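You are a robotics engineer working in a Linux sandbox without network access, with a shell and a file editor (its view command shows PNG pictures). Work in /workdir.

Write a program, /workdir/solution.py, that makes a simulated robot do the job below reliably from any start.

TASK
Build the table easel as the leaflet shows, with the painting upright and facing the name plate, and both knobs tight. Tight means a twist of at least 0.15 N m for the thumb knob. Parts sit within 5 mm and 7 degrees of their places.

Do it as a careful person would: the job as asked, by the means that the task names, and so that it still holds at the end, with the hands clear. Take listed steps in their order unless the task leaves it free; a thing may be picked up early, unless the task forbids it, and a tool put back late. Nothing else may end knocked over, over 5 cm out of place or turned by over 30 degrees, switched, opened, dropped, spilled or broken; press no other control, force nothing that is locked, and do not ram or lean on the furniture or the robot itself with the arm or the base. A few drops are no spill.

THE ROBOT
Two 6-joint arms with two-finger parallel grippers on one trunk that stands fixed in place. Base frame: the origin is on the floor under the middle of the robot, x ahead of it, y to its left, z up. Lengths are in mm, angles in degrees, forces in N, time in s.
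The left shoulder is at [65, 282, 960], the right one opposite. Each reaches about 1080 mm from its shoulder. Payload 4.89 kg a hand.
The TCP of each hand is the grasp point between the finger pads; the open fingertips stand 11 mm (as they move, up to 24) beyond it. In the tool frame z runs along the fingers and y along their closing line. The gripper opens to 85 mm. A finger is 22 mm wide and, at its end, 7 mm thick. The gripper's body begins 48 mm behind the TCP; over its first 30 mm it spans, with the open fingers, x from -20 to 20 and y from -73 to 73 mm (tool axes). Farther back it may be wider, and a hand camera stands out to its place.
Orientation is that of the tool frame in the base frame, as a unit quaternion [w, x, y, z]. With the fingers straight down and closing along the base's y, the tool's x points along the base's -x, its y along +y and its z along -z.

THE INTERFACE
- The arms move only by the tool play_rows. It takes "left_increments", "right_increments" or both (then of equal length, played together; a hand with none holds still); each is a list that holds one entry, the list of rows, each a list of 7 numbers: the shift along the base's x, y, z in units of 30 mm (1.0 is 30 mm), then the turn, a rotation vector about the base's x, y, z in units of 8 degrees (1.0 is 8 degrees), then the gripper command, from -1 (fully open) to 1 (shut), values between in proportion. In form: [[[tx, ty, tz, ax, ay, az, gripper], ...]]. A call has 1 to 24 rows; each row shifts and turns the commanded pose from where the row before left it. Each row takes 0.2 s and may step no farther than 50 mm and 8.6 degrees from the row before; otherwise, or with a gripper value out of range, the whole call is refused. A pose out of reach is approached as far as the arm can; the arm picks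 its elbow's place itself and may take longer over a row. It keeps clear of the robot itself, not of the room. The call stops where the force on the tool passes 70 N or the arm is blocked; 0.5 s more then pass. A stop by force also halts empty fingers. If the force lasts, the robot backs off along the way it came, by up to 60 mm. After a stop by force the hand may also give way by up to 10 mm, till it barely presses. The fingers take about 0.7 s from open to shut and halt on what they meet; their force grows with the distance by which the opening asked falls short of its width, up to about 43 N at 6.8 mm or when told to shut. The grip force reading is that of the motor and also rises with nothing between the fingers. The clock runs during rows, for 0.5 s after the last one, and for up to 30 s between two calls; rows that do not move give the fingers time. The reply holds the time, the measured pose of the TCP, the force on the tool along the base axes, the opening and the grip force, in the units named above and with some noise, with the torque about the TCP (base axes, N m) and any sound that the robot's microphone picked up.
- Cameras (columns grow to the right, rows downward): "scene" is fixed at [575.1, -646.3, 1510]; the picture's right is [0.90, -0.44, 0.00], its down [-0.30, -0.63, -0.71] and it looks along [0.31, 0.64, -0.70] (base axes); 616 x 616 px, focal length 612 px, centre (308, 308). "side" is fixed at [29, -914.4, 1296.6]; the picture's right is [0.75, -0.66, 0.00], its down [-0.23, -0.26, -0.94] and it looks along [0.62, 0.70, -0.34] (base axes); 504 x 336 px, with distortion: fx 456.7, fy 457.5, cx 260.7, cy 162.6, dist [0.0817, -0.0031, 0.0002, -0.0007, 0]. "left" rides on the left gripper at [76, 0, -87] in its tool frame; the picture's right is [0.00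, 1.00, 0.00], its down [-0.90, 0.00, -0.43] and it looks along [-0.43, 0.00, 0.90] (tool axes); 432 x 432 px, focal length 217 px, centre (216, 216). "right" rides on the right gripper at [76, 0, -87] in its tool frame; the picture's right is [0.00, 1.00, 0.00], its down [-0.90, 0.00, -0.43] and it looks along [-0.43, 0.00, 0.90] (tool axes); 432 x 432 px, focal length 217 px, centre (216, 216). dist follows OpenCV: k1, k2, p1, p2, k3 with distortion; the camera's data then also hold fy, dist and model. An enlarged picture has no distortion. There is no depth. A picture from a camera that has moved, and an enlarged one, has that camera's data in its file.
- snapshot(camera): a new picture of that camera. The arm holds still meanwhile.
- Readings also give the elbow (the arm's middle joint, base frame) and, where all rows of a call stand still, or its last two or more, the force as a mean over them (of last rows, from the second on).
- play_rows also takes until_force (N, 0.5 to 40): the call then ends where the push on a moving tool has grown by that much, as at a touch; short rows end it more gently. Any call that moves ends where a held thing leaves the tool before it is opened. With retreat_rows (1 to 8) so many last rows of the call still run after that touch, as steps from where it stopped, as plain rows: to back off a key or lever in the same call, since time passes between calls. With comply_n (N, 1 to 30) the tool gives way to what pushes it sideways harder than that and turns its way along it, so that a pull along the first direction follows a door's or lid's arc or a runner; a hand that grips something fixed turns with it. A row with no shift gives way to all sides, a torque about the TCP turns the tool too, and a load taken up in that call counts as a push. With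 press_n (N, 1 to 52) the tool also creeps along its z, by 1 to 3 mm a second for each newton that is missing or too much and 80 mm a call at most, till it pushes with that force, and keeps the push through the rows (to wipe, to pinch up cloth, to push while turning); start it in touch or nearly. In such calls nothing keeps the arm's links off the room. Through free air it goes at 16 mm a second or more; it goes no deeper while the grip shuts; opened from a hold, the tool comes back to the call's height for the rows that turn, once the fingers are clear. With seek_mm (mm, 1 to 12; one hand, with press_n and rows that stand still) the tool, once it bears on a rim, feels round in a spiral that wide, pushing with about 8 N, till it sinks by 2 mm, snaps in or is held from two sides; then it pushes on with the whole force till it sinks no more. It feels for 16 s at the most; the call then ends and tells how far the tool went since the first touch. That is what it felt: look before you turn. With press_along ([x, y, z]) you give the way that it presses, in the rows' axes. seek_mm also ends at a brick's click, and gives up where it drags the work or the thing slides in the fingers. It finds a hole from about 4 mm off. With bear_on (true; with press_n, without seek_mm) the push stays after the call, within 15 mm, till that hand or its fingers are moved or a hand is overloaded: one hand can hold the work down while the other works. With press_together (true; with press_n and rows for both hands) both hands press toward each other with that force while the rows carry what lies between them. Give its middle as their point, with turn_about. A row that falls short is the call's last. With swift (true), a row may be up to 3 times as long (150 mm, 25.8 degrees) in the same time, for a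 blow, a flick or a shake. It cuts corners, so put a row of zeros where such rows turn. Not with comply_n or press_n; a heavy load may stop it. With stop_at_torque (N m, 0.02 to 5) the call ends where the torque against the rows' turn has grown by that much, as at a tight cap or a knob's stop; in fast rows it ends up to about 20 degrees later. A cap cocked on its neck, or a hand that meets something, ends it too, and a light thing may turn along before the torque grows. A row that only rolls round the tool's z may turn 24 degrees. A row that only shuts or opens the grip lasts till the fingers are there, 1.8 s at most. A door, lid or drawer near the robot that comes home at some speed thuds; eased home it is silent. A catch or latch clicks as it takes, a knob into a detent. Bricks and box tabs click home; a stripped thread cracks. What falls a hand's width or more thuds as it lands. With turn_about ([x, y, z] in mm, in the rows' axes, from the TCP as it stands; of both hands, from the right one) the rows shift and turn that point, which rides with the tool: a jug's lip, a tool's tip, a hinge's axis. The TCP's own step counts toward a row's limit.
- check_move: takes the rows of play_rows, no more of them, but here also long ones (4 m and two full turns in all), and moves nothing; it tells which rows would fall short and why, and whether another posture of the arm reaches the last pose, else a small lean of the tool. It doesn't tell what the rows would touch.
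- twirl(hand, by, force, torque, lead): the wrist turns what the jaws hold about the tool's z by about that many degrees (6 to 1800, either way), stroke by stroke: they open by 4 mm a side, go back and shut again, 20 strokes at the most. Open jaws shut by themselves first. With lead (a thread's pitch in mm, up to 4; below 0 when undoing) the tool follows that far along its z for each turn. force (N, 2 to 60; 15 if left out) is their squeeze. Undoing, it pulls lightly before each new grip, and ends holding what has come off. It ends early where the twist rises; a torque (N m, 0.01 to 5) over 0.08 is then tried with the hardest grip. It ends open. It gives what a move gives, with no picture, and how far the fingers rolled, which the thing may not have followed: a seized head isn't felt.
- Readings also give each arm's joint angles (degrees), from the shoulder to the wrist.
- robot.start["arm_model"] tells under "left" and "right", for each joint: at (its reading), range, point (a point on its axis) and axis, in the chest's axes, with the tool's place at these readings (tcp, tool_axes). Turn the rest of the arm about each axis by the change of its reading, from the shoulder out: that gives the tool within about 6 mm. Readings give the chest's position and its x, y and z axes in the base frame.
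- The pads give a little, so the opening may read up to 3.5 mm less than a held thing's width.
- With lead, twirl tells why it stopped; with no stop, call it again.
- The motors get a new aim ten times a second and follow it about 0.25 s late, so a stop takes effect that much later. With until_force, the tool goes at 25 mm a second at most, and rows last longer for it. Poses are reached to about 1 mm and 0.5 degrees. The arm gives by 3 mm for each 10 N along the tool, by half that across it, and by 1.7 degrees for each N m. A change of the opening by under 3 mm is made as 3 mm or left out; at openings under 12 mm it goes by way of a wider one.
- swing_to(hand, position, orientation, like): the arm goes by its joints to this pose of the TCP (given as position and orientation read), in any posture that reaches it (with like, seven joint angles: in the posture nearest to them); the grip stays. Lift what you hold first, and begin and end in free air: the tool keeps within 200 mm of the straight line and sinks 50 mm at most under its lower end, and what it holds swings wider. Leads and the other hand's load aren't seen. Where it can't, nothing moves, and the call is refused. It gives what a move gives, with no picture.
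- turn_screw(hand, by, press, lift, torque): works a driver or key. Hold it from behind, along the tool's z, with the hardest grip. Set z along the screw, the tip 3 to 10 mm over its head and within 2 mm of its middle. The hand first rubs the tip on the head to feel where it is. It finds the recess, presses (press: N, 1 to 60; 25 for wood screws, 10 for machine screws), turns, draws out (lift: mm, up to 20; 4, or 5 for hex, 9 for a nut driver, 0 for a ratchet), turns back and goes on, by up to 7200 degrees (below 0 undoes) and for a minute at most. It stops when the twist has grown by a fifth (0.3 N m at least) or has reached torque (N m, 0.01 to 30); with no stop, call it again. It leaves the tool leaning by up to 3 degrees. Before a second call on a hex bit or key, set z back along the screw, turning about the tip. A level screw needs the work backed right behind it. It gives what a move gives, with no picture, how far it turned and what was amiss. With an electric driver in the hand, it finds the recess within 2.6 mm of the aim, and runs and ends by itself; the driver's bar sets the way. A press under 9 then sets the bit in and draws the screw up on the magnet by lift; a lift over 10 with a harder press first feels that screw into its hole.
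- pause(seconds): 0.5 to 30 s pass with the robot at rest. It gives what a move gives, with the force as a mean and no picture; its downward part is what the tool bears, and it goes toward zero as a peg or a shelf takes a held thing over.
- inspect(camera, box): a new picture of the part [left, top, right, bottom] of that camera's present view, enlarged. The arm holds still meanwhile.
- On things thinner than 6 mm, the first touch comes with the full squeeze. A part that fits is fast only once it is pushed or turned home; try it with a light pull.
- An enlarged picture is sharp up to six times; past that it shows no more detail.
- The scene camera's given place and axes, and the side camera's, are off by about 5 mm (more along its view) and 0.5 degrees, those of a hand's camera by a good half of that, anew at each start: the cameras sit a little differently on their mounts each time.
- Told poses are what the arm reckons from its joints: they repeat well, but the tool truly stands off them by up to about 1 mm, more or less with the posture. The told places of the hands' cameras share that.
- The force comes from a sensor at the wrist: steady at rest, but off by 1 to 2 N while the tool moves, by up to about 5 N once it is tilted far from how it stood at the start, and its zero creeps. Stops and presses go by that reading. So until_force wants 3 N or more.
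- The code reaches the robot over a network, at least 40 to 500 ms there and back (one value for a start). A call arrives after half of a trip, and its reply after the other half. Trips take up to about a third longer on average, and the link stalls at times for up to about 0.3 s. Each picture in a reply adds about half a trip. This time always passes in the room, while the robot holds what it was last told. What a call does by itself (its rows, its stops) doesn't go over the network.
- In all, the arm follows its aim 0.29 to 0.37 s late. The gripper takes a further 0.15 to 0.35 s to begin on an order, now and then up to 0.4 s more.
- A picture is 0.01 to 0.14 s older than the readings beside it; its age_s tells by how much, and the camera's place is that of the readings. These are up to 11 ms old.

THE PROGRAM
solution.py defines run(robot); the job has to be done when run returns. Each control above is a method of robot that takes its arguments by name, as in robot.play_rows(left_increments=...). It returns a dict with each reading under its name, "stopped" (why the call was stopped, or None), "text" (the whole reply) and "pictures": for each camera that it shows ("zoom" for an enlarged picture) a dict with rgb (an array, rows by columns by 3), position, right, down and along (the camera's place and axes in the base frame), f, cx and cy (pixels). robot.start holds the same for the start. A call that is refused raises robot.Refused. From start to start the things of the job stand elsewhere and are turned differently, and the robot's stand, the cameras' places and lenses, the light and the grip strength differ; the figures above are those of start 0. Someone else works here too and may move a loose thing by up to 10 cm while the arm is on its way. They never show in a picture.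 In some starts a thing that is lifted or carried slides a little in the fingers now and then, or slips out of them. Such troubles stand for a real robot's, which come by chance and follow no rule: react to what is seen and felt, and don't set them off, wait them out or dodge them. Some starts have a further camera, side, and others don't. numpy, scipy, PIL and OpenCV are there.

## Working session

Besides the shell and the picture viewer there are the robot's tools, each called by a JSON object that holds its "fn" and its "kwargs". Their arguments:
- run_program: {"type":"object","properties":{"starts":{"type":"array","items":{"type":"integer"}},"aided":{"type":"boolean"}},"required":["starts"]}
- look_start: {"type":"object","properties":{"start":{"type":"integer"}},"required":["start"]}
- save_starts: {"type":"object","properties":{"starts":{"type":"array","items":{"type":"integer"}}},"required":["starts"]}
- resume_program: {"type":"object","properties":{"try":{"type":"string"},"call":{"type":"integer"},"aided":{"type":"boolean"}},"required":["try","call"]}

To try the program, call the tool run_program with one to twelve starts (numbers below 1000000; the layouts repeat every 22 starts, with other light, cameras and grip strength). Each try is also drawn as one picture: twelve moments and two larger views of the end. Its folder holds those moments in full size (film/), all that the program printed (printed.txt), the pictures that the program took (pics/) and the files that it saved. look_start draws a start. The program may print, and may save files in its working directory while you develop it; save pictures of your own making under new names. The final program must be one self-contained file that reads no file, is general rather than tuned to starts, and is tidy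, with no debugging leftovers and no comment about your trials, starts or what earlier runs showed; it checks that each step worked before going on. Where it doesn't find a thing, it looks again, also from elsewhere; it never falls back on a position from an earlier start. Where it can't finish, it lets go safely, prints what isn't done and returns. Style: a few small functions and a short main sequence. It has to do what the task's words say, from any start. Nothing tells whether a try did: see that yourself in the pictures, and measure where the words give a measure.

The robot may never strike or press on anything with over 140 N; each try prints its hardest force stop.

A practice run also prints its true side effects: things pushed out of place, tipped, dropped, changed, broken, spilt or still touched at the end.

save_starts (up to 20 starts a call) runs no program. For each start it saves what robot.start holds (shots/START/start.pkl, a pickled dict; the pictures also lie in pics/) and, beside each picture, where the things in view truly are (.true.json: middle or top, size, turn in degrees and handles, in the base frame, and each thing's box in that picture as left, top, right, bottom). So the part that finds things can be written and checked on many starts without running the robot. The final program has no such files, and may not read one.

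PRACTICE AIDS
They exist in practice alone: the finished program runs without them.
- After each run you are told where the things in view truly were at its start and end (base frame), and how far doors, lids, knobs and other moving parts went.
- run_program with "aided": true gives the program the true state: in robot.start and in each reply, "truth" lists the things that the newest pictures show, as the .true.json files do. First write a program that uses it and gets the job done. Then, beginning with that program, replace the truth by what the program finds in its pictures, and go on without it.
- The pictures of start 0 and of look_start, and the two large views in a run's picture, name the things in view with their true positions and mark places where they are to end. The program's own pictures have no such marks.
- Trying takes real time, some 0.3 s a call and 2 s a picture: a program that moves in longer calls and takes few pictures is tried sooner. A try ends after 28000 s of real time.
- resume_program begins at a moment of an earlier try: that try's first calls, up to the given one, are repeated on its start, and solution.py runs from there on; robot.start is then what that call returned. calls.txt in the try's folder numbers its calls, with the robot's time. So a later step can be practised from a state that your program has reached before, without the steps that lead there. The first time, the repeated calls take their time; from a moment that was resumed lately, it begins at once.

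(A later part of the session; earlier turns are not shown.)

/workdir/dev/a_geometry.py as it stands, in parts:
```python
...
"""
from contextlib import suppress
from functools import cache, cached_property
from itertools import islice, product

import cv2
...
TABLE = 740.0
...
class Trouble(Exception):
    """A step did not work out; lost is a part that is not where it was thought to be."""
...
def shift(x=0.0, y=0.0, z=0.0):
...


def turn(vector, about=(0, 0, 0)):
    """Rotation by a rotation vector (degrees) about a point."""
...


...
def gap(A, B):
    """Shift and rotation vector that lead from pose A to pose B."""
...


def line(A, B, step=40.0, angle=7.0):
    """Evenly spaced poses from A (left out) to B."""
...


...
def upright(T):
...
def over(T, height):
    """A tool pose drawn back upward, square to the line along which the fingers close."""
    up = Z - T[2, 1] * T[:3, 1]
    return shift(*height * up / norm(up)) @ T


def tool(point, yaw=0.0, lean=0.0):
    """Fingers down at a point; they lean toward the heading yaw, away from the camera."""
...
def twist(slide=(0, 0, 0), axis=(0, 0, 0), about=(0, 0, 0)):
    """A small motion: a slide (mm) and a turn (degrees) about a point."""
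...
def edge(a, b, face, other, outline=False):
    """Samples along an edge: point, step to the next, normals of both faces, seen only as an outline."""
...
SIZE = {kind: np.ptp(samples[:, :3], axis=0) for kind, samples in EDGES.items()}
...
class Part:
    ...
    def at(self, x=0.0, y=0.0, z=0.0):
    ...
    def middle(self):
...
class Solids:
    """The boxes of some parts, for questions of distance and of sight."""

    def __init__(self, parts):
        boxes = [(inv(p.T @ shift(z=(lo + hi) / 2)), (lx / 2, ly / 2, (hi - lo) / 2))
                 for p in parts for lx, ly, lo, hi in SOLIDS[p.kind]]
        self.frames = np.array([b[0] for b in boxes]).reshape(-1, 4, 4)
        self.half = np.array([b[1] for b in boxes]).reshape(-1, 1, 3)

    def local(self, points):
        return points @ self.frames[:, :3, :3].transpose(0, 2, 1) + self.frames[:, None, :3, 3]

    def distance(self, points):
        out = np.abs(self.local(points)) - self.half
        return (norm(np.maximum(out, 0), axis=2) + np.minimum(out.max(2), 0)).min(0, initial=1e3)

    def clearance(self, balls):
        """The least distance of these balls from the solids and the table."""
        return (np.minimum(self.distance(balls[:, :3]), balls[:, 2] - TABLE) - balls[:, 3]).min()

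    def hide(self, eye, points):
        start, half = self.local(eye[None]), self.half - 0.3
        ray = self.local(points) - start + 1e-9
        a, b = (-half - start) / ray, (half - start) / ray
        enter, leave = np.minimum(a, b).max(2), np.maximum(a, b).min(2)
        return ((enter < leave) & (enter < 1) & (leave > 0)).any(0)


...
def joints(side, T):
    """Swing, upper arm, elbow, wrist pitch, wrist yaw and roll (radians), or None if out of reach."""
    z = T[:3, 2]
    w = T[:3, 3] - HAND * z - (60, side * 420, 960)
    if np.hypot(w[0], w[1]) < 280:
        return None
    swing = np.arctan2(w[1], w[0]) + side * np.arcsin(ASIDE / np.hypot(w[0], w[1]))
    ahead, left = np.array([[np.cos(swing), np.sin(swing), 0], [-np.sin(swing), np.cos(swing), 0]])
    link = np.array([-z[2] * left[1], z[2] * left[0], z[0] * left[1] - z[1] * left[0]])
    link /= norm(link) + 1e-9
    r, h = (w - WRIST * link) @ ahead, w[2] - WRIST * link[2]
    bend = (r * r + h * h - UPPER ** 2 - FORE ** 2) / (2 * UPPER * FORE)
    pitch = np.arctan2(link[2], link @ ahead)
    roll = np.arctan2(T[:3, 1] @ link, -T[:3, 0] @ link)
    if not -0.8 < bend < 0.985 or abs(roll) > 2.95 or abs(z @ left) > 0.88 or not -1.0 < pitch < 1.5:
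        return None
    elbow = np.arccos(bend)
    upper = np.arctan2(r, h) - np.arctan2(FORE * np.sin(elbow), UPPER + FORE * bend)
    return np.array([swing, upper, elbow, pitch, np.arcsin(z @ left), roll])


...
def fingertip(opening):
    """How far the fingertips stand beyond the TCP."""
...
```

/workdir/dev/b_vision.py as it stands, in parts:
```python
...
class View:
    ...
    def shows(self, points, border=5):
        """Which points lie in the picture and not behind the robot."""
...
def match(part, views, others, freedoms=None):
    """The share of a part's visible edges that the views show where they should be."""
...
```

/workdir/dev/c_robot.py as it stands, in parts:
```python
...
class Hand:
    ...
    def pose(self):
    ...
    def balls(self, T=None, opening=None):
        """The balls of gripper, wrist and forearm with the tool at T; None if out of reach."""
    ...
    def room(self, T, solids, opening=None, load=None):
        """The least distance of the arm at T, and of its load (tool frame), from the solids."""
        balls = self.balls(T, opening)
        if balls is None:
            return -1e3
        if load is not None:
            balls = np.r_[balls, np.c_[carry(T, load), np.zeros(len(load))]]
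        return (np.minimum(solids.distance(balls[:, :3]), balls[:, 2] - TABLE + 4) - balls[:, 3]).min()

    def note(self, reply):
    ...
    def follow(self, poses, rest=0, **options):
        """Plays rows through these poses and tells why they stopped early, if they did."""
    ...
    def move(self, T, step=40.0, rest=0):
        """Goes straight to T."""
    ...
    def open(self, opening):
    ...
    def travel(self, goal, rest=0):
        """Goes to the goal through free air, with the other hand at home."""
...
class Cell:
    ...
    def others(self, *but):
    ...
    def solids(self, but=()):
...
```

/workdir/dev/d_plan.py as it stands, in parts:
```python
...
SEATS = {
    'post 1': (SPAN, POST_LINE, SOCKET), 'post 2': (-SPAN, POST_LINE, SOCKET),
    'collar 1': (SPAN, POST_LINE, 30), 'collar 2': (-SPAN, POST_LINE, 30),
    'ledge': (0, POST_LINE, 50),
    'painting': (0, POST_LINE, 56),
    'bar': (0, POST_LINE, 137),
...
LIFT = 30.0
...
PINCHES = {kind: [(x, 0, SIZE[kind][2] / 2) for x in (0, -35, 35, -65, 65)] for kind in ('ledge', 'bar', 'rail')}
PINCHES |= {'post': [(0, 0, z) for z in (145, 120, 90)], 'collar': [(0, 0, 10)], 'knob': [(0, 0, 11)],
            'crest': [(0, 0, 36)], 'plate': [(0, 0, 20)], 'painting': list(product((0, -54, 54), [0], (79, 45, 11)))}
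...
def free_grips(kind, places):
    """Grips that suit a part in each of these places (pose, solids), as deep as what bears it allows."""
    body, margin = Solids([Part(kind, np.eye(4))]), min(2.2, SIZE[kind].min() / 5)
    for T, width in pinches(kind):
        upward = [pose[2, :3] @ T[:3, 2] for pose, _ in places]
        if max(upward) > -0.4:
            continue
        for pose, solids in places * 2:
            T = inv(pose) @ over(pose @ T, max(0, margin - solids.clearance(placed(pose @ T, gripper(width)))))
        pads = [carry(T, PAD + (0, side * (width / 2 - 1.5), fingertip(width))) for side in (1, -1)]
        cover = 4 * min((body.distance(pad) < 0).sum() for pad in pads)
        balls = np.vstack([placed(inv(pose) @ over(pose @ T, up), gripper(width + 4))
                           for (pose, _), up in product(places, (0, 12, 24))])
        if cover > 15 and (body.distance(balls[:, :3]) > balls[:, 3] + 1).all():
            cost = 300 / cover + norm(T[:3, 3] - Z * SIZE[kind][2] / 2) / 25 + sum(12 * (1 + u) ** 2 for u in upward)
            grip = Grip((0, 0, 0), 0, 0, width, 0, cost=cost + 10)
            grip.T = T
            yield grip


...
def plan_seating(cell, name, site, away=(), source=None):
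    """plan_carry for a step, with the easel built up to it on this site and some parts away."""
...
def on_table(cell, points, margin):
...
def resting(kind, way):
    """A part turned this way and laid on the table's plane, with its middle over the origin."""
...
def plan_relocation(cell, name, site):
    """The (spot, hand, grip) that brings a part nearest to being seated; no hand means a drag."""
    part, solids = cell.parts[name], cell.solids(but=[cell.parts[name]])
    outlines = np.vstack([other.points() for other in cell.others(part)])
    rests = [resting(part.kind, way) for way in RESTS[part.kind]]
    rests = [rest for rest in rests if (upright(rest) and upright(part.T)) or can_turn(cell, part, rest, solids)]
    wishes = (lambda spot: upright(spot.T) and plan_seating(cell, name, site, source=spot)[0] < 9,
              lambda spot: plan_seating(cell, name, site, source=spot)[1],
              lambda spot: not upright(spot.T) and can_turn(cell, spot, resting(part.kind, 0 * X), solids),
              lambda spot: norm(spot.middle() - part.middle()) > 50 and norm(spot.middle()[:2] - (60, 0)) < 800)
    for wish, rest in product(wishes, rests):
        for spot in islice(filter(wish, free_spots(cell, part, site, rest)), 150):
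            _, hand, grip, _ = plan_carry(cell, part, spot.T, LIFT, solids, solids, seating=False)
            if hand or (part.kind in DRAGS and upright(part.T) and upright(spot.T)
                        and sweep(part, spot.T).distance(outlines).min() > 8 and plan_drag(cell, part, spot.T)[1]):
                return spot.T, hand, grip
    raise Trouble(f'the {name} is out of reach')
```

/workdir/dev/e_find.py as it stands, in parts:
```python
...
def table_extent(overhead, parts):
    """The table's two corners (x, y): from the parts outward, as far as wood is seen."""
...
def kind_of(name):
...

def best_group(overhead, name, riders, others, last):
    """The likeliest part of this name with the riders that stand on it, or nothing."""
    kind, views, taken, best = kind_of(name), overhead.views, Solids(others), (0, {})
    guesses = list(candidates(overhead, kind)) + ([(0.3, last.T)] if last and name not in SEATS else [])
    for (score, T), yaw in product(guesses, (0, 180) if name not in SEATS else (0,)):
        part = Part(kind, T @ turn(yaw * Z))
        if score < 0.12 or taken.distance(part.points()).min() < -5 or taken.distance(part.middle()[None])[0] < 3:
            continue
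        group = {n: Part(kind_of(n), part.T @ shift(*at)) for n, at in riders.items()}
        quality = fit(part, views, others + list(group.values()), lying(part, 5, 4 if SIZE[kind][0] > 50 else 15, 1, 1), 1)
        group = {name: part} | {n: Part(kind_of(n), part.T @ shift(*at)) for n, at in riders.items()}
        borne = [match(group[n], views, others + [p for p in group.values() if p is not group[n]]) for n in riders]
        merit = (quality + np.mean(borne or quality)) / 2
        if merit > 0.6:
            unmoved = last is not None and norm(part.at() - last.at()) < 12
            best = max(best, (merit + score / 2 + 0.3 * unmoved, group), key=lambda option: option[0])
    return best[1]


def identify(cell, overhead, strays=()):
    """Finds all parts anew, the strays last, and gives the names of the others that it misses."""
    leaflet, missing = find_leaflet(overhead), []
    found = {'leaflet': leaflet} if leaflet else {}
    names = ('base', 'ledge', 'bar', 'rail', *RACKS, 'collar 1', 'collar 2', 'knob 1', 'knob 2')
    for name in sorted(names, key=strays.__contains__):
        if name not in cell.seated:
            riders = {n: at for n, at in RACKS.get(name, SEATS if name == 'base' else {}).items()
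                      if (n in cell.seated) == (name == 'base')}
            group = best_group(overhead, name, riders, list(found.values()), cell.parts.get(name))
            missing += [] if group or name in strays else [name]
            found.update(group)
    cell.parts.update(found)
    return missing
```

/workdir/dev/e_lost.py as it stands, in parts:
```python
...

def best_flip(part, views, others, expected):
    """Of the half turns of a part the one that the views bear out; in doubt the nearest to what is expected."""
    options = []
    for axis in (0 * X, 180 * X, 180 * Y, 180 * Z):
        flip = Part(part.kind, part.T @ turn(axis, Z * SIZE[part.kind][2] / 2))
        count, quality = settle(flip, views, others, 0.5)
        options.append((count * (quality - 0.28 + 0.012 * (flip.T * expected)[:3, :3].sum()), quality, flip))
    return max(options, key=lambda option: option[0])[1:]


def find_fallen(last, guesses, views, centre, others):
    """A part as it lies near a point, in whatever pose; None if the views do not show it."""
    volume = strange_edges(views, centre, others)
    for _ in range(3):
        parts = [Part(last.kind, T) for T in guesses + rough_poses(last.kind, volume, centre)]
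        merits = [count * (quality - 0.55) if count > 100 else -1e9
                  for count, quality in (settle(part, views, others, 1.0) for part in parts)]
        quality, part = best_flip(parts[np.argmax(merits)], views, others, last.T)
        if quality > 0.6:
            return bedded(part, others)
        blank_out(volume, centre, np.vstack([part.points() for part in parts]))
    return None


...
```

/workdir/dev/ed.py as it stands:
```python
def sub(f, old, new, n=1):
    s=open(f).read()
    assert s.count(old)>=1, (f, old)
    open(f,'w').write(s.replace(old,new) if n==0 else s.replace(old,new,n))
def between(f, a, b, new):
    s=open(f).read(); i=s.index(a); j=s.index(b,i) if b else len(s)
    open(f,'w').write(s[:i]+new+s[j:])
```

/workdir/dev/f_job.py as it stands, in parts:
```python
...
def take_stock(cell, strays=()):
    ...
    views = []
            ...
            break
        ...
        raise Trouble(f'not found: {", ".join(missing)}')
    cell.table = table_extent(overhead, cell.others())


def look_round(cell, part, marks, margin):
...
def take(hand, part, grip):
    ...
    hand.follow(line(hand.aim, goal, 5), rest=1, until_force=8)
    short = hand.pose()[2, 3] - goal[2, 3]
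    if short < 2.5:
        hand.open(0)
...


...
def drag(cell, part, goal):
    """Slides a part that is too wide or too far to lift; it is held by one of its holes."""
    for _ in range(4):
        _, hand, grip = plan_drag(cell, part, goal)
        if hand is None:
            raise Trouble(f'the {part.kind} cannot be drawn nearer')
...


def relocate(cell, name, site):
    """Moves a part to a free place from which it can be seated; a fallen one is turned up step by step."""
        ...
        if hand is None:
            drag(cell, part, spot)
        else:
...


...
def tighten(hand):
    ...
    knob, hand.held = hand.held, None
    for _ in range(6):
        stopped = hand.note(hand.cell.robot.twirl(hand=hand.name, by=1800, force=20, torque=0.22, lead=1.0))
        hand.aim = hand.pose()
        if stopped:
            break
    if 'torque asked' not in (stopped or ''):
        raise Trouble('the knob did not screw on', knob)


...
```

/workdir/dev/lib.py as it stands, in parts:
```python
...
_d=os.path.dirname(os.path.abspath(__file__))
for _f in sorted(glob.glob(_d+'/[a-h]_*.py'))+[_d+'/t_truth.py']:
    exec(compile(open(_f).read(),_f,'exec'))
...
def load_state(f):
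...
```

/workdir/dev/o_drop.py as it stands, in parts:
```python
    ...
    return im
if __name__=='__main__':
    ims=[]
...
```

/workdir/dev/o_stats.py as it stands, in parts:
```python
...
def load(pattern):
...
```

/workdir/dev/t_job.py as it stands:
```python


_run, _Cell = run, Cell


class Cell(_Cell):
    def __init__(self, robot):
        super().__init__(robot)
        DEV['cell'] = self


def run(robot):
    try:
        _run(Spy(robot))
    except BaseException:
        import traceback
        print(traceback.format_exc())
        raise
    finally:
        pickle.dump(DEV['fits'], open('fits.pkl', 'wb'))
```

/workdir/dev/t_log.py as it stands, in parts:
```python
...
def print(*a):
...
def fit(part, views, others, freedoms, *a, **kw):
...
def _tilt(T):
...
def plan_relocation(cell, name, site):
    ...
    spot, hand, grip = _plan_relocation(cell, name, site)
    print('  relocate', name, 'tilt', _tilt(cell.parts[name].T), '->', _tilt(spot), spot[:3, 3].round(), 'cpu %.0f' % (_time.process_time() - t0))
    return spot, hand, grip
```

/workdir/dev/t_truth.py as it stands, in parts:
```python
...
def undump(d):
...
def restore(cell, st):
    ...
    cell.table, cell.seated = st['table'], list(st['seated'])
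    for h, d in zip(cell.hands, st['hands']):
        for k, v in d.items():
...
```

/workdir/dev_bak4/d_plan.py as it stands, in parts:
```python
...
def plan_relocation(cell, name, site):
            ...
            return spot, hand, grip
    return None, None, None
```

View /tmp/m.png

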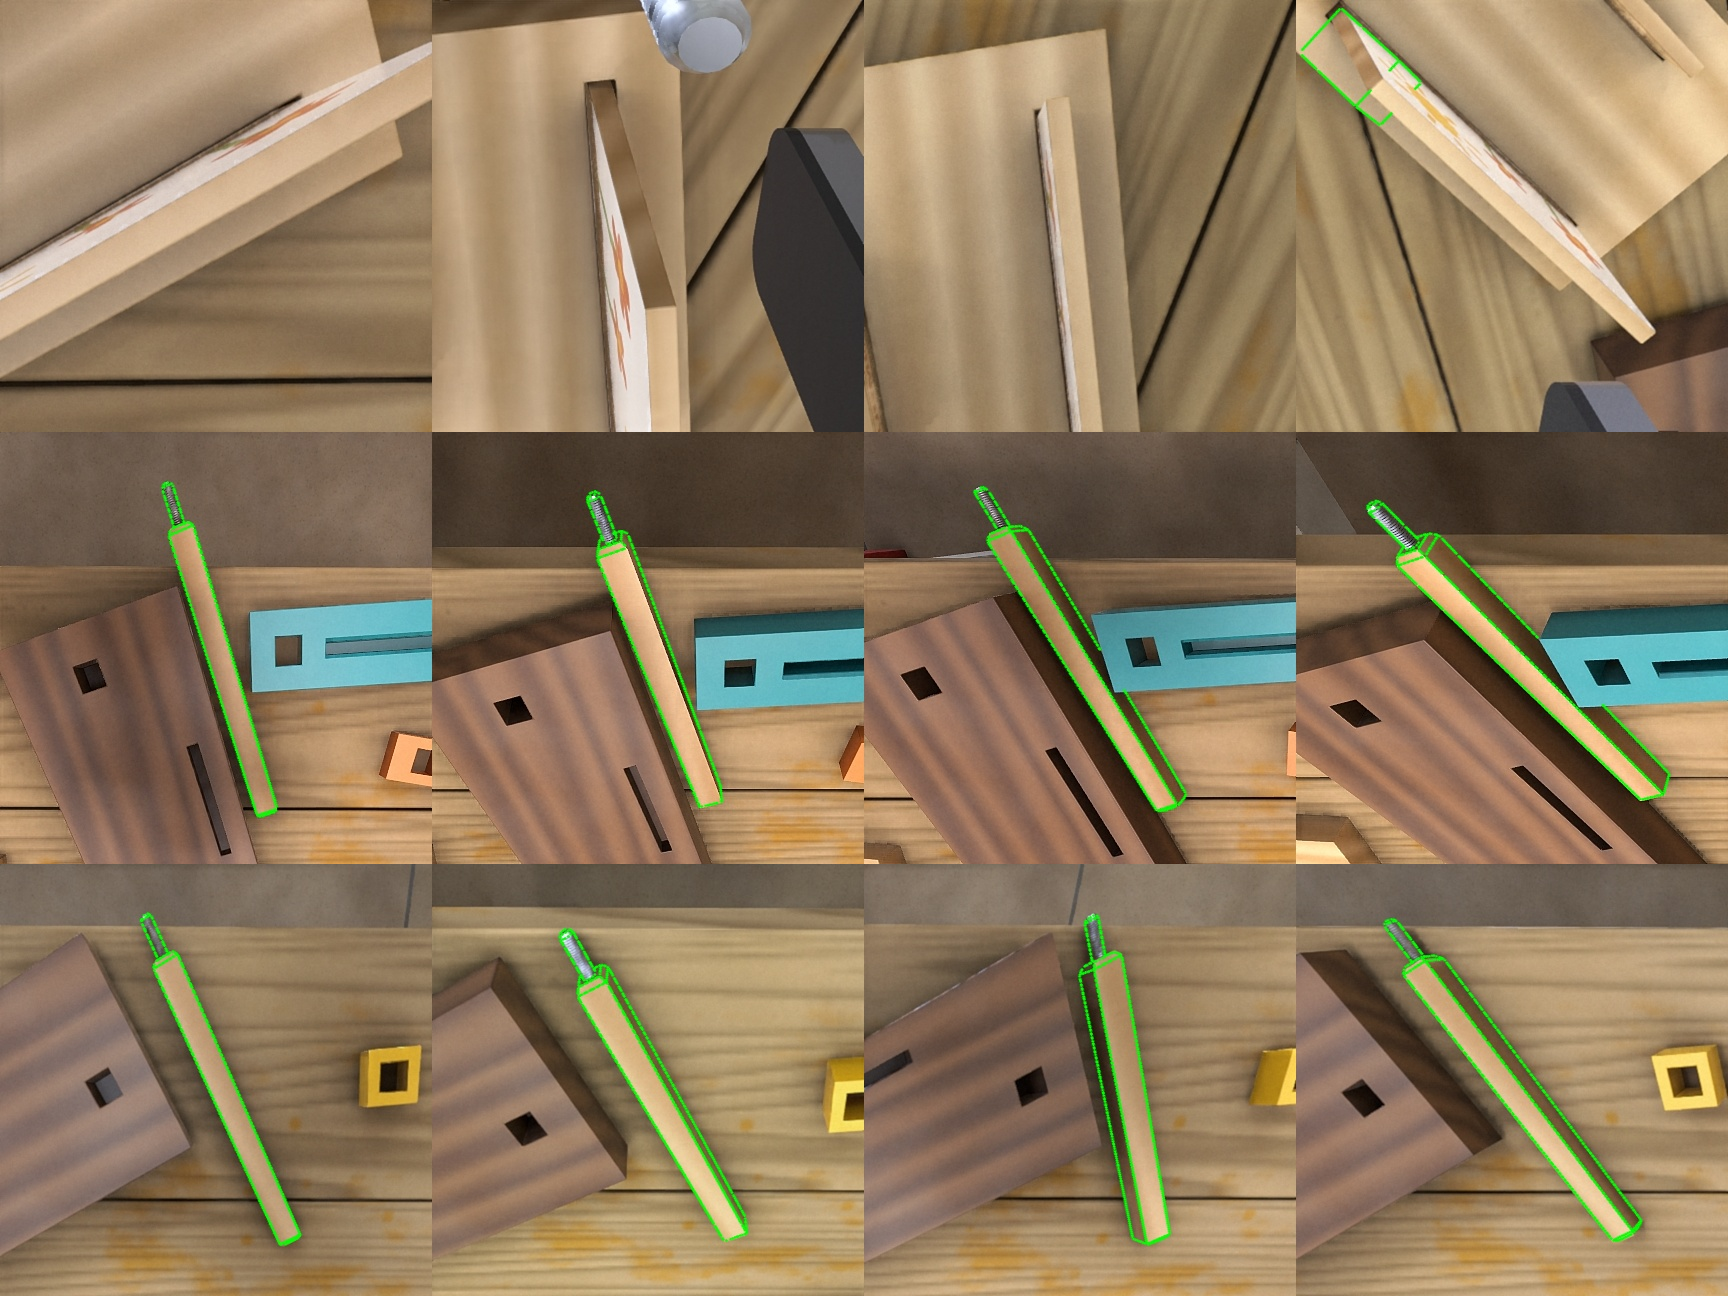

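```bash
cd /workdir/dev; cp -r ../dev ../dev_bak5; python - <<'EOF'
from ed import *
sub('a_geometry.py',"from contextlib import suppress\n","from contextlib import suppress\nfrom copy import copy\n")
sub('e_lost.py','''def best_flip(''','''def aligned(view, part, others):
    """The view shifted by the little that its camera's place is off, as judged by a part that it shows."""
    guess, view = copy(part), copy(view)
    fit(guess, [view], others, [twist(1.5 * view.eye[:3, k]) for k in (0, 1)], 1)
    view.eye = part.T @ inv(guess.T) @ view.eye
    return view


def best_flip(''')
sub('e_lost.py','''        quality, part = best_flip(parts[np.argmax(merits)], views, others, last.T)
        if quality > 0.6:
''','''        part = parts[np.argmax(merits)]
        trued = [aligned(view, part, others) for view in views]
        quality, part = best_flip(part, trued, others, last.T)
        STAT.append((quality, sorted(match(part, [view], others) for view in trued), part))
        if quality > 0.65 and sum(match(part, [view], others) > 0.6 for view in trued) > 1:
''')
EOF
cat > o_f2.py <<'EOF'
from lib import *
import lib, sys
STAT=lib.STAT=[]
for run in sys.argv[1:]:
  for F in pickle.load(open(f'../runs/{run}/finds.pkl','rb'))[:22]:
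    views=[undump(v) for v in F['views']]; others=[Part(k,T) for k,T in F['others']]; STAT.clear(); t=time.time()
    p=find_fallen(Part(F['kind'],F['last']),F['guesses'],views,F['centre'],others)
    print(run[-3:],F['n'],F['kind'],'f%d'%views[0].f,'FOUND' if p else 'none ',' | '.join('%.2f %s e%.0f'%(q,np.round(m,2),norm(s.middle()-F['t']['centre']) if F['t'] else -1) for q,m,s in STAT),flush=True)
EOF
export OMP_NUM_THREADS=1; (python o_f2.py 021_start108 021_start110 > /tmp/a.txt & python o_f2.py 021_start111 021_start113 > /tmp/b.txt; wait); cat /tmp/a.txt /tmp/b.txt
```

```text
Still running in the background as job /tmp/bash_jobs.1000/e9e9a56386a3 (pid 7119).
```

```bash
cd /workdir/dev; cat t_drop.py | head -60; python - <<'EOF'
import pickle,glob
for f in sorted(glob.glob('../runs/019_*/drops.pkl')):
    for d in pickle.load(open(f,'rb')):
        t=d.get('t') or d.get('truth')
        if 'painting' in str(d.get('kind') or d.get('name')): print(f[8:22],{k:v for k,v in d.items() if k in('t','name','kind')} if isinstance(t,dict) else [x for x in t if 'painting' in x['name']])
EOF
```

```text
def drop_midway(hand, goal, rng):
    path = ([hand.aim] + hand.route(goal))[:int(rng.integers(4, 13)) + 3]
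    k = max(1, len(path) - 4)
    rows = [[*(d / 30).tolist(), *(r / 8).tolist(), 1 if i < k else 1 - min(85, hand.opening + 8) / 42.5] for i, (d, r) in enumerate(map(gap, path, path[1:]))]
    part, hand.held = hand.held, None
    hand.note(hand.cell.robot.play_rows(**{f'{hand.name}_increments': [rows]}))
    hand.aim = hand.pose()
    part.T = hand.aim @ hand.hold
    hand.open(85)
    return part


def run(robot):
    robot = Spy(robot)
    cell = DEV['cell'] = Cell(robot)
    rng, data = np.random.default_rng(int(abs(cell.hands[0].aim[0, 3]) * 10)), []
    for hand in cell.hands:
        calibrate(hand)
    take_stock(cell)
    site = cell.parts['base'].T
    for name in ('crest', 'plate', 'post 1', 'collar 1', 'knob 1', 'bar', 'rail', 'ledge', 'painting'):
        try:
            part, solids = cell.parts[name], cell.solids(but=[cell.parts[name]])
            goal = shift(740, rng.uniform(-60, 60), TABLE + ENTRY[part.kind] + 22) @ turn((heading(part.T) + rng.uniform(-40, 40)) * Z)
            _, hand, grip, goal = plan_carry(cell, part, goal, 10, solids, cell.solids(but=cell.others()), seating=False)
            if hand is None:
                continue
            pick(hand, part, grip)
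            drop_midway(hand, goal @ grip.T, rng)
            del cell.parts[name]
            views = look_round(cell, np.r_[part.middle()[:2], TABLE])
            robot.pause(seconds=0.5)
            data.append(dict(name=name, last=part.T, views=[dump(v) for v in views], truth=[t for t in DEV['truth'].values() if t['name'] in NAMES],
                             parts={n: (p.kind, p.T) for n, p in cell.parts.items()}, table=cell.table))
            pickle.dump(data, open('drops.pkl', 'wb'))
            print('dropped', name, part.middle(), _true_of(part))
        except Trouble as e:
            print('trouble', name, e)
            for hand in cell.hands:
                hand.held = None
                hand.open(85)
019_start101/d [{'name': 'panel painting', 'centre': [785.0, -127.0, 785.0], 'size': [130.0, 6.0, 90.0], 'yaw': -56.0, 'tilt': 0, 'foot_top_z': [740.0, 830.0]}]
019_start102/d [{'name': 'panel painting', 'centre': [790.0, -93.0, 827.0], 'size': [130.0, 6.0, 90.0], 'yaw': -93.0, 'tilt': 0, 'foot_top_z': [782.0, 872.0]}]
019_start103/d [{'name': 'panel painting', 'centre': [727.0, -137.0, 772.0], 'size': [130.0, 6.0, 90.0], 'yaw': -111.0, 'tilt': 90, 'foot_top_z': [740.0, 804.0]}]
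019_start104/d [{'name': 'panel painting', 'centre': [814.0, -112.0, 815.0], 'size': [130.0, 6.0, 90.0], 'yaw': -73.0, 'tilt': 0, 'foot_top_z': [770.0, 860.0]}]
019_start105/d [{'name': 'panel painting', 'centre': [764.0, -68.0, 763.0], 'size': [130.0, 6.0, 90.0], 'yaw': -134.0, 'tilt': 77, 'foot_top_z': [742.0, 785.0]}]
019_start106/d [{'name': 'panel painting', 'centre': [789.0, -106.0, 769.0], 'size': [130.0, 6.0, 90.0], 'yaw': -39.0, 'tilt': 87, 'foot_top_z': [749.0, 789.0]}]
019_start107/d [{'name': 'panel painting', 'centre': [781.0, -146.0, 760.0], 'size': [130.0, 6.0, 90.0], 'yaw': -83.0, 'tilt': 93, 'foot_top_z': [740.0, 779.0]}]
```

View /workdir/start0/pics/000_side.png

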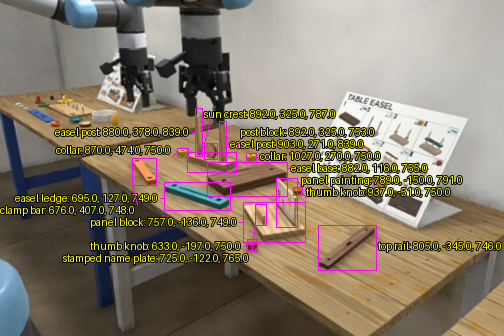

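```bash
sleep 240; cat /tmp/a.txt /tmp/b.txt | cut -c1-170
```

```text
108 11 post f409 FOUND 0.81 [0.54 0.81 0.91 0.94] e1
108 12 post f523 FOUND 0.89 [0.87 0.89 0.89 0.92] e1
108 16 post f780 FOUND 0.84 [0.78 0.81 0.88 0.89] e0
108 26 post f382 FOUND 0.87 [0.79 0.89 0.89 0.91] e1
108 27 post f498 FOUND 0.89 [0.86 0.89 0.9  0.94] e1
108 31 post f480 FOUND 0.88 [0.84 0.85 0.9  0.93] e1
108 41 collar f409 FOUND 0.92 [0.85 0.93 0.97 0.98] e1
108 42 collar f828 FOUND 0.75 [0.63 0.72 0.72 0.86] e0
108 43 collar f409 none  0.61 [0.38 0.57 0.59 0.9 ] e392 | 0.36 [0.24 0.27 0.4  0.45] e91 | 0.48 [0.35 0.43 0.55 0.72] e181
108 44 collar f410 none  0.48 [0.27 0.45 0.63 0.63] e29 | 0.40 [0.   0.24 0.3  0.8 ] e309 | 0.42 [0.35 0.4  0.43 0.5 ] e168
108 45 collar f382 none  0.48 [0.   0.   0.   0.48] e258 | 0.48 [0.   0.   0.   0.48] e258 | 0.48 [0.   0.   0.   0.48] e258
108 46 collar f382 none  0.41 [0.   0.33 0.33 0.5 ] e434 | 0.48 [0.38 0.47 0.47 0.85] e362 | 0.48 [0.42 0.43 0.52 0.52] e418
108 47 collar f410 none  0.00 [0. 0. 0. 0.] e257 | 0.48 [0.27 0.42 0.54 0.62] e236 | 0.45 [0.31 0.44 0.48 0.57] e191
108 48 collar f409 FOUND 0.72 [0.59 0.77 0.81 0.86] e394
108 49 collar f821 none  0.69 [0.   0.   0.   0.69] e486 | 0.35 [0.3  0.34 0.37 0.39] e444 | 0.41 [0.   0.   0.26 0.85] e314
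108 54 collar f409 none  0.44 [0.34 0.38 0.4  0.66] e478 | 0.41 [0.28 0.35 0.51 0.52] e538 | 0.57 [0.   0.52 0.61 0.69] e393
108 55 collar f409 none  0.52 [0.49 0.51 0.52 0.58] e603 | 0.50 [0.   0.32 0.49 0.73] e489 | 0.50 [0.   0.32 0.49 0.73] e489
108 56 collar f409 none  0.61 [0.   0.   0.4  0.97] e480 | 0.52 [0.42 0.46 0.58 0.68] e309 | 0.47 [0.4  0.48 0.5  0.5 ] e305
108 57 collar f828 none  0.35 [0.22 0.25 0.34 0.52] e417 | 0.54 [0.   0.45 0.47 0.72] e537 | 0.50 [0.15 0.38 0.58 0.74] e480
108 58 collar f409 none  0.46 [0.39 0.4  0.47 0.54] e379 | 0.52 [0.39 0.51 0.55 0.65] e476 | 0.52 [0.39 0.51 0.55 0.65] e476
108 59 collar f382 none  0.51 [0.38 0.43 0.56 0.61] e482 | 0.51 [0.38 0.43 0.56 0.61] e482 | 0.47 [0.32 0.5  0.56 0.58] e536
108 60 collar f409 none  0.48 [0.39 0.48 0.5  0.56] e662 | 0.52 [0.47 0.51 0.56 0.57] e554 | 0.48 [0.43 0.46 0.5  0.58] e703
110 11 post f414 FOUND 0.89 [0.87 0.88 0.92 0.93] e2
110 12 post f585 FOUND 0.91 [0.88 0.9  0.92 0.95] e1
110 22 post f333 FOUND 0.91 [0.84 0.91 0.91 0.93] e3
110 23 post f506 FOUND 0.88 [0.87 0.87 0.88 0.92] e1
110 34 collar f414 FOUND 0.94 [0.91 0.94 0.95 0.96] e1
110 35 collar f843 FOUND 0.83 [0.76 0.78 0.78 0.97] e1
110 36 collar f414 FOUND 0.87 [0.   0.   0.87 0.88] e2
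110 37 collar f843 FOUND 0.85 [0.75 0.82 0.82 0.97] e1
111 14 post f383 FOUND 0.88 [0.83 0.88 0.9  0.91] e2
111 15 post f503 FOUND 0.85 [0.74 0.85 0.91 0.96] e1
111 25 post f414 FOUND 0.82 [0.75 0.78 0.87 1.  ] e1
111 26 post f859 FOUND 0.85 [0.81 0.84 0.86 0.88] e2
111 30 post f268 FOUND 0.83 [0.63 0.8  0.88 0.9 ] e2
111 31 post f495 FOUND 0.84 [0.66 0.84 0.9  0.92] e1
111 41 collar f409 FOUND 0.96 [0.92 0.94 0.98 1.  ] e1
111 42 collar f800 FOUND 0.88 [0.69 0.9  0.91 0.96] e1
111 43 collar f409 FOUND 0.96 [0.92 0.96 0.98 0.99] e1
111 44 collar f800 FOUND 0.87 [0.79 0.82 0.91 0.93] e1
111 45 collar f409 none  0.50 [0.   0.33 0.55 0.61] e108 | 0.50 [0.   0.33 0.55 0.61] e108 | 0.50 [0.   0.33 0.55 0.61] e108
111 46 collar f414 FOUND 0.95 [0.86 0.95 0.97 1.  ] e1
111 47 collar f800 FOUND 0.90 [0.88 0.89 0.91 0.94] e3
111 48 collar f414 none  0.50 [0.39 0.44 0.57 0.64] e373 | 0.55 [0.31 0.48 0.54 0.71] e209 | 0.61 [0.35 0.51 0.65 0.73] e313
111 49 collar f409 none  0.00 [0.2  0.45 0.46 0.59] e348 | 0.43 [0.35 0.44 0.46 0.52] e546 | 0.32 [0.2  0.27 0.32 0.43] e386
111 50 collar f414 none  0.00 [0. 0. 0. 0.] e1 | 0.52 [0.45 0.5  0.53 0.56] e294 | 0.48 [0.42 0.49 0.52 0.53] e385
111 51 collar f409 none  0.57 [0.49 0.58 0.59 0.65] e451 | 0.45 [0.24 0.48 0.54 0.56] e417 | 0.46 [0.36 0.41 0.55 0.57] e498
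111 52 collar f414 none  0.43 [0.33 0.36 0.44 0.63] e374 | 0.39 [0.33 0.33 0.39 0.59] e427 | 0.47 [0.32 0.4  0.47 0.63] e264
111 53 collar f383 none  0.00 [0. 0. 0. 0.] e1 | 0.47 [0.35 0.53 0.54 0.61] e419 | 0.54 [0.41 0.54 0.64 0.68] e384
111 54 collar f409 none  0.39 [0.22 0.4  0.4  0.52] e391 | 0.44 [0.26 0.43 0.52 0.55] e611 | 0.52 [0.42 0.49 0.58 0.59] e659
111 55 collar f414 none  0.00 [0. 0. 0. 0.] e1 | 0.40 [0.27 0.37 0.42 0.55] e423 | 0.28 [0.24 0.24 0.34 0.37] e346
111 56 collar f456 none  0.00 [0. 0. 0. 0.] e1 | 0.47 [0.34 0.39 0.47 0.56] e373 | 0.00 [0. 0. 0. 0.] e1
113 8 post f350 FOUND 0.74 [0.7  0.71 0.73 0.86] e239
113 9 post f843 FOUND 0.78 [0.69 0.75 0.84 0.89] e239
113 10 post f379 FOUND 0.86 [0.   0.   0.85 0.91] e238
113 11 post f843 FOUND 0.53 [0.24 0.3  0.7  0.76] e105 | 0.79 [0.71 0.78 0.81 0.85] e239
113 12 post f405 FOUND 0.88 [0.83 0.86 0.91 0.91] e2
113 13 post f477 FOUND 0.75 [0.57 0.8  0.85 0.87] e2
113 23 post f326 FOUND 0.78 [0.62 0.72 0.82 0.86] e1
113 24 post f851 FOUND 0.78 [0.68 0.77 0.83 0.88] e1
113 25 post f350 FOUND 0.77 [0.64 0.78 0.8  0.87] e1
113 26 post f851 FOUND 0.49 [0.24 0.3  0.56 0.96] e109 | 0.48 [0.44 0.47 0.58 0.59] e143 | 0.80 [0.71 0.78 0.85 0.91] e1
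113 27 post f379 FOUND 0.79 [0.7  0.75 0.76 0.9 ] e1
113 28 post f851 FOUND 0.79 [0.72 0.79 0.79 0.87] e1
113 32 post f405 FOUND 0.90 [0.88 0.9  0.92 0.92] e2
113 33 post f541 FOUND 0.88 [0.86 0.88 0.88 0.89] e1
113 35 post f405 FOUND 0.89 [0.85 0.86 0.91 0.92] e2
113 36 post f541 FOUND 0.88 [0.84 0.86 0.91 0.91] e1
113 38 post f405 FOUND 0.87 [0.83 0.85 0.88 0.92] e2
113 39 post f538 FOUND 0.88 [0.86 0.87 0.89 0.9 ] e2
113 41 post f405 FOUND 0.89 [0.84 0.85 0.91 0.94] e2
113 42 post f538 FOUND 0.85 [0.79 0.86 0.88 0.88] e1
113 44 post f405 FOUND 0.88 [0.81 0.86 0.91 0.92] e2
113 45 post f538 FOUND 0.87 [0.85 0.85 0.88 0.92] e2
```

```bash
cd /workdir/dev; python - <<'EOF'
from ed import *
sub('e_lost.py','''        STAT.append((quality, sorted(match(part, [view], others) for view in trued), part))
''','')
# riders: strays count little
sub('e_find.py','''def best_group(overhead, name, riders, others, last):
    """The likeliest part of this name with the riders that stand on it, or nothing."""''','''def best_group(overhead, name, riders, strays, others, last):
    """The likeliest part of this name with the riders that stand on it, or nothing; strays may have left it."""''')
sub('e_find.py','''        merit = (quality + np.mean(borne or quality)) / 2
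''','''        merit = (quality + np.average(borne or [quality], weights=[0.2 if n in strays else 1 for n in riders] or None)) / 2
''')
sub('e_find.py','best_group(overhead, name, riders, list(','best_group(overhead, name, riders, strays, list(')
# the table's front edge
sub('a_geometry.py','''    """The boxes of some parts, for questions of distance and of sight."""

''','''    """The boxes of some parts, for questions of distance and of sight."""
    front = 0.0                          # x of the table's front edge, once it is seen

''')
sub('a_geometry.py','''    def clearance(self, balls):
        """The least distance of these balls from the solids and the table."""
        return (np.minimum(self.distance(balls[:, :3]), balls[:, 2] - TABLE) - balls[:, 3]).min()
''','''    def clearance(self, balls, table=TABLE):
        """The least distance of these balls from the solids and the table."""
        off_table = np.maximum(balls[:, 2] - table, self.front - 2 - balls[:, 0])
        return (np.minimum(self.distance(balls[:, :3]), off_table) - balls[:, 3]).min()
''')
sub('c_robot.py','''        return (np.minimum(solids.distance(balls[:, :3]), balls[:, 2] - TABLE + 4) - balls[:, 3]).min()
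''','''        return solids.clearance(balls, TABLE - 4)
''')
sub('f_job.py','''    cell.table = table_extent(overhead, cell.others())
''','''    cell.table = table_extent(overhead, cell.others())
    Solids.front = cell.table[0, 0]
''')
sub('t_truth.py','''    for h, d in zip(cell.hands''','''    Solids.front = cell.table[0, 0]
    for h, d in zip(cell.hands''')
sub('a_geometry.py','''    """A tool pose drawn back upward, square to the line along which the fingers close."""
    up = Z - T[2, 1] * T[:3, 1]
''','''    """A tool pose drawn back, upward if it can be, square to the line along which the fingers close."""
    up = Z - T[2, 1] * T[:3, 1] - T[2, 1] ** 4 * T[:3, 2]
''')
sub('f_job.py','''    short = hand.pose()[2, 3] - goal[2, 3]
''','''    short = (hand.pose() - goal)[:3, 3] @ (over(goal, 1) - goal)[:3, 3]
''')
sub('d_plan.py',"for z in (145, 120, 90)]","for z in (155, 140, 120, 90, 55, 20)]")
sub('d_plan.py','''        if max(upward) > -0.4:
''','''        if max(upward) > (0.05 if kind == 'painting' else -0.4):
''')
EOF
grep -n "table_extent" -A9 e_find.py | head -12; python - <<'EOF'
import pickle,glob,numpy as np
print(sorted({round(float(pickle.load(open(f,'rb'))['table'][0,0]),1) for f in glob.glob('/workdir/runs/02*/state_site.pkl')}))
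EOF
ls ../shots/0 ../shots/0/pics; python -c "
import json;d=json.load(open('/workdir/shots/0/pics/'+sorted(f for f in __import__('os').listdir('/workdir/shots/0/pics') if 'scene' in f and 'true' in f)[0]));print([ (t['name']) for t in (d if isinstance(d,list) else d['things'])])"
```

```text
82:def table_extent(overhead, parts):
83-    """The table's two corners (x, y): from the parts outward, as far as wood is seen."""
84-    bare = (overhead.photo(0)[..., 1] > 0.1) | (sum(overhead.weights)[..., 0] < 1e-3)
85-    points = np.vstack([part.points() for part in parts if part.kind != 'leaflet'])
86-    xs, ys, low, high = GRID[:, 0, 0], GRID[0, :, 1], points.min(0), points.max(0)
87-    rows, columns = xs[bare[:, abs(ys) < 400].mean(1) > 0.7], ys[bare[abs(xs - 800) < 150].mean(0) > 0.7]
88-    return np.array([(rows[rows < low[0]].max(initial=xs[0]), columns[columns < low[1]].max(initial=ys[0])),
89-                     (max(high[0], 1000), columns[columns > high[1]].min(initial=ys[-1]))])
90-
91-
[552.5, 575.0, 577.5, 622.5, 627.5]
../shots/0:
pics
start.pkl

../shots/0/pics:
000_left.json
000_left.png
000_left.true.json
000_right.json
000_right.png
000_right.true.json
000_scene.json
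000_scene.png
000_scene.true.json
000_side.json
000_side.png
000_side.true.json
['easel base', 'easel post', 'collar', 'easel post', 'collar', 'easel ledge', 'panel painting', 'clamp bar', 'top rail', 'sun crest', 'stamped name plate', 'thumb knob', 'thumb knob', 'post block', 'panel block']
```

```bash
cd /workdir/dev; python - <<'EOF'
from ed import *
sub('f_job.py','''    cell.table = table_extent(overhead, cell.others())
    Solids.front = cell.table[0, 0]
''','''    if cell.table is None:
        cell.table = table_extent(overhead, cell.others())
        Solids.front = cell.table[0, 0]
''')
sub('a_geometry.py',"from itertools import islice, product\n","from heapq import heappop, heappush\nfrom itertools import islice, product, takewhile\n")
sub('d_plan.py','''    """The (spot, hand, grip) that brings a part nearest to being seated; no hand means a drag."""''',
'''    """The (spot, hand, grip) that brings a part nearest to being seated; no hand means a drag, no spot a slide."""''')
sub('d_plan.py','''    raise Trouble(f'the {name} is out of reach')
''','''    return None, None, None


def presses(part):
    """Tool poses in a lying part's frame that set the fingertips on its top, each with its opening."""
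    size, up = SIZE[part.kind], abs(part.T[2, :3]).argmax()
    along = np.where(np.arange(3) == up, 0, size).argmax()
    z, y = np.eye(3)[up] * np.sign(part.T[2, up]), np.eye(3)[along]
    face, opening = shift(*Z * size[2] / 2 + z * size[up] / 2), 50 if size[along] > 100 else 0
    face[:3, :3] = np.c_[np.cross(y, z), y, z]
    for lean, x, yaw in product((0, 25, -25), (0, 5, -5), (0, 180, 90, 270)):
        if yaw % 180 == 0 or opening == 0 or part.kind == 'painting':
            yield face @ tool((x, 0, 3 * (lean != 0)), yaw, lean) @ shift(z=-fingertip(opening)), opening


def slide_left(cell, part, solids):
    """How far a part has yet to slide to be gripped: into the open, or if it is too wide over the table's edge."""
    points = part.points()
    if part.kind == 'painting' and points[:, 2].max() < TABLE + 9:
        askew = np.degrees(np.arccos(np.clip(-part.T[0, 2], -1, 1)))
        return max(0, abs(part.at(z=90)[0] - Solids.front + 32) - 4) + max(0, askew - 6)
    points[:, 2] = TABLE + 8
    inside = np.minimum(points[:, :2] - cell.table[0], cell.table[1] - points[:, :2]).min()
    reach = np.hypot(part.middle()[0] - 60, abs(part.middle()[1]) - 420)
    return max(0, 24 - solids.distance(points).min()) + max(0, 10 - inside) + max(0, reach - 840)


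def slide_path(cell, part, solids):
    """Poses by which a part slides round the others till no way is left."""
    room, middle = min(5, solids.distance(part.points()).min() - 0.5), part.middle()
    length = part.T[:3, SIZE[part.kind].argmax()]
    steps = 8 * turn(np.degrees(np.arctan2(length[1], length[0])) * Z)[:3, :2]
    queue, seen = [(0, (0, 0, 0), [part.T])], {(0, 0, 0)}
    while queue and len(seen) < 60000:
        _, node, path = heappop(queue)
        if slide_left(cell, Part(part.kind, path[-1]), solids) == 0:
            return path
        for step in product((-1, 0, 1), repeat=3):
            if (near := tuple(np.add(node, step))) not in seen:
                seen.add(near)
                moved = Part(part.kind, shift(*steps @ near[:2]) @ turn(6 * near[2] * Z, middle) @ part.T)
                if on_table(cell, moved.middle(), 8) and solids.distance(moved.points()).min() > room:
                    cost = 4 * len(path) + norm(near) + 1.5 * slide_left(cell, moved, solids)
                    heappush(queue, (cost, near, path + [moved.T]))
    return []


def plan_slide(cell, part):
    """The (poses, hand, tool pose in the part's frame, opening) that slide a part farthest on its way."""
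    solids = cell.solids(but=[part])
    path = slide_path(cell, part, solids)
    options = [(list(takewhile(lambda T: hand.room(T @ press, solids, opening) > 3, path)), hand, press, opening)
               for (press, opening), hand in product(presses(part), cell.hands)]
    best = max(options, key=lambda option: len(option[0]))
    if len(best[0]) < 2:
        raise Trouble(f'the {part.kind} is out of reach')
    return best
''')
sub('f_job.py','''def relocate(cell''','''def slide(cell, part):
    """Slides a part that no grip suits, with the fingertips pressed on its top."""
    path, hand, press, opening = plan_slide(cell, part)
    hand.asked = hand.opening = opening
    hand.travel(shift(z=15) @ part.T @ press, rest=1)
    if hand.follow(line(hand.aim, shift(z=-19) @ hand.aim, 4), until_force=5):
        hold = inv(part.T) @ hand.aim
        hand.follow([T @ hold for A, B in zip(path, path[1:]) for T in line(A, B, 7, 4)], press_n=8, press_along=[0, 0, -1])
        hand.aim, part.T = hand.pose(), path[-1]
    hand.move(shift(z=LIFT) @ hand.aim, 10)


def relocate(cell''')
between('f_job.py','''    for _ in range(4):
        part = cell.parts[name]
        spot''','''            drag(cell, part, spot)''','''    for _ in range(6):
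        part = cell.parts[name]
        spot, hand, grip = plan_relocation(cell, name, site)
        turned = spot is None or not (upright(part.T) and upright(spot))
        if spot is None:
            slide(cell, part)
        elif hand is None:
''')
sub('t_job.py',"""    print('  relocate', name, 'tilt', _tilt(cell.parts[name].T), '->', _tilt(spot), spot[:3, 3].round(), 'cpu""","""    print('  relocate', name, 'tilt', _tilt(cell.parts[name].T), '->', 'slide' if spot is None else (_tilt(spot), spot[:3, 3].round()), 'cpu""")
open('t_job.py','a').write('''

_plan_slide = plan_slide


def plan_slide(cell, part):
    t0 = _time.process_time()
    r = _plan_slide(cell, part)
    print('  slide', part.kind, r[1].name, len(r[0]), 'steps', part.middle().round(), '->', Part(part.kind, r[0][-1]).middle().round(), 'turn', gap(part.T, r[0][-1])[1].round(), 'cpu %.0f' % (_time.process_time() - t0))
    return r
''')
EOF
cat > o_right.py <<'EOF'
from lib import *
import sys
def tilt(T): return round(float(np.degrees(np.arccos(np.clip(T[2,2],-1,1)))))
def camlean(T): return (180-tilt(T))*(-1 if T[2,0]>0 else 1)
def play(cell,name):
    part=cell.parts[name]; site=cell.parts['base'].T; out=[]; t=time.time(); start=part.middle()[:2].round()
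    for _ in range(6):
        c,h,g,goal=plan_seating(cell,name,site)
        if h: out.append('SEAT %s c%.0f w%.0f %d>%d'%(h.name[0],c,g.width,camlean(part.T@g.T),camlean(goal@g.T))); break
        spot,h,g=plan_relocation(cell,name,site)
        if spot is None:
            try: path,h,press,op=plan_slide(cell,part)
            except Trouble as e: out.append('STUCK %d'%len(slide_path(cell,part,cell.solids(but=[part])))); break
            part.T=path[-1]; out.append('[slide %s %d %s]'%(h.name[0],len(path),part.middle()[:2].round()))
            if slide_left(cell,part,cell.solids(but=[part]))==0:
                axis=abs(part.T[2,:3]).argmax(); part.T=turn(np.degrees(np.cross(part.T[:3,axis],Z))/part.T[2,axis],part.middle())@part.T
                part.T=shift(z=TABLE-part.points()[:,2].min())@part.T
            continue
        out.append('[%s c%.0f w%.0f %d>%d tilt %d %s]'%(h.name[0],g.cost,g.width,camlean(part.T@g.T),camlean(spot@g.T),tilt(spot),spot[:2,3].round()) if h else 'DRAG'); part.T=spot
    print(name,start,' '.join(out),'%.0fs'%(time.time()-t),flush=True)
if __name__=='__main__':
  rng=np.random.default_rng(int(sys.argv[1]))
  for f in sys.argv[2:]:
    run,name,*st=f.split(':'); name=name.replace('_',' ')
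    if st: play(load_state(f'../runs/{run}/state_{st[0]}.pkl'),name); continue
    prev=(['site']+list(SEATS))[list(SEATS).index(name)].replace(' ','')
    cell=load_state(f'../runs/{run}/state_{prev}.pkl'); site=cell.parts['base'].T; kind=kind_of(name); part=cell.parts[name]; home=part.middle()
    ways={'post':[90*X],'crest':[90*X],'plate':[90*X,-90*X,180*X,0*X],'collar':[90*X],'knob':[90*X,180*X,45*X,130*X],'painting':[90*X,-90*X]}.get(kind,[90*X,180*X,20*Y])
    for way in ways:
      for rep in range(2):
        while True:
            T=shift(*(home[:2]+rng.uniform(0,0.7)*(site[:2,3]-home[:2])+rng.normal(0,70,2)))@turn(rng.uniform(0,360)*Z)@resting(kind,way)
            if cell.solids(but=[part]).distance(Part(kind,T).points()).min()>1 and on_table(cell,Part(kind,T).points(),0): break
        part.T=T; play(cell,name)
EOF
sed -i 's/not -1.0 < pitch < 1.5/not -1.0 < pitch < 1.65/' a_geometry.py
export OMP_NUM_THREADS=1; ls ../runs/020_start*/state_ledge.pkl | wc -l; (timeout 500 python o_right.py 1 021_start109:post_1:reloc12 021_start113:post_2:reloc33 020_start9:painting > /tmp/a.txt 2>&1 &  timeout 500 python o_right.py 2 $(ls -d ../runs/020_start*/state_crest.pkl | head -3 | cut -d/ -f3 | sed 's/$/:painting/') > /tmp/b.txt 2>&1; wait); cat /tmp/a.txt /tmp/b.txt
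```

```text
8
post 1 [634.  27.] SEAT r c20 w14 45>-45 0s
post 2 [711. 167.] [l c13 w14 0>0 tilt 90 [906. 124.]] SEAT l c15 w14 45>-45 1s
Traceback (most recent call last):
  File "/workdir/dev/o_right.py", line 27, in <module>
    cell=load_state(f'../runs/{run}/state_{prev}.pkl'); site=cell.parts['base'].T; kind=kind_of(name); part=cell.parts[name]; home=part.middle()
  File "/workdir/dev/lib.py", line 15, in load_state
    st=pickle.load(open(f,'rb')); r=_R(); r.start=pickle.load(open(_d+'/../shots/0/start.pkl','rb'))
                   ~~~~^^^^^^^^
FileNotFoundError: [Errno 2] No such file or directory: '../runs/020_start9/state_ledge.pkl'
painting [883.  -7.] [slide l 62 [590. 101.]] SEAT r c25 w6 90>0 3s
painting [798. -48.] STUCK 0 1s
painting [905. -13.] STUCK 76 4s
painting [882.   0.] [slide l 58 [591. 145.]] SEAT r c25 w6 -90>-15 2s
painting [834. 146.] [slide l 87 [586. 513.]] SEAT l c32 w6 -90>-45 7s
painting [916.  96.] [slide l 92 [591. 510.]] [l c27 w6 90>45 tilt 0 [625. 550.]] SEAT l c0 w6 0>0 8s
painting [912.  29.] [slide r 14 [865. 124.]] [slide l 94 [586. 503.]] SEAT l c33 w6 -90>-45 15s
painting [865.  87.] [slide l 85 [590. 674.]] SEAT l c27 w6 -90>-15 8s
painting [877.  44.] STUCK 0 38s
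painting [ 921. -391.] [slide r 41 [ 591. -539.]] SEAT r c33 w6 90>-45 2s
painting [ 937. -129.] STUCK 0 40s
painting [926. -26.] STUCK 0 41sTraceback (most recent call last):
  File "<stdin>", line 93, in <module>
  File "/workdir/dev/ed.py", line 3, in sub
    assert s.count(old)>=1, (f, old)
           ^^^^^^^^^^^^^^^
AssertionError: ('t_job.py', "    print('  relocate', name, 'tilt', _tilt(cell.parts[name].T), '->', _tilt(spot), spot[:3, 3].round(), 'cpu")
```

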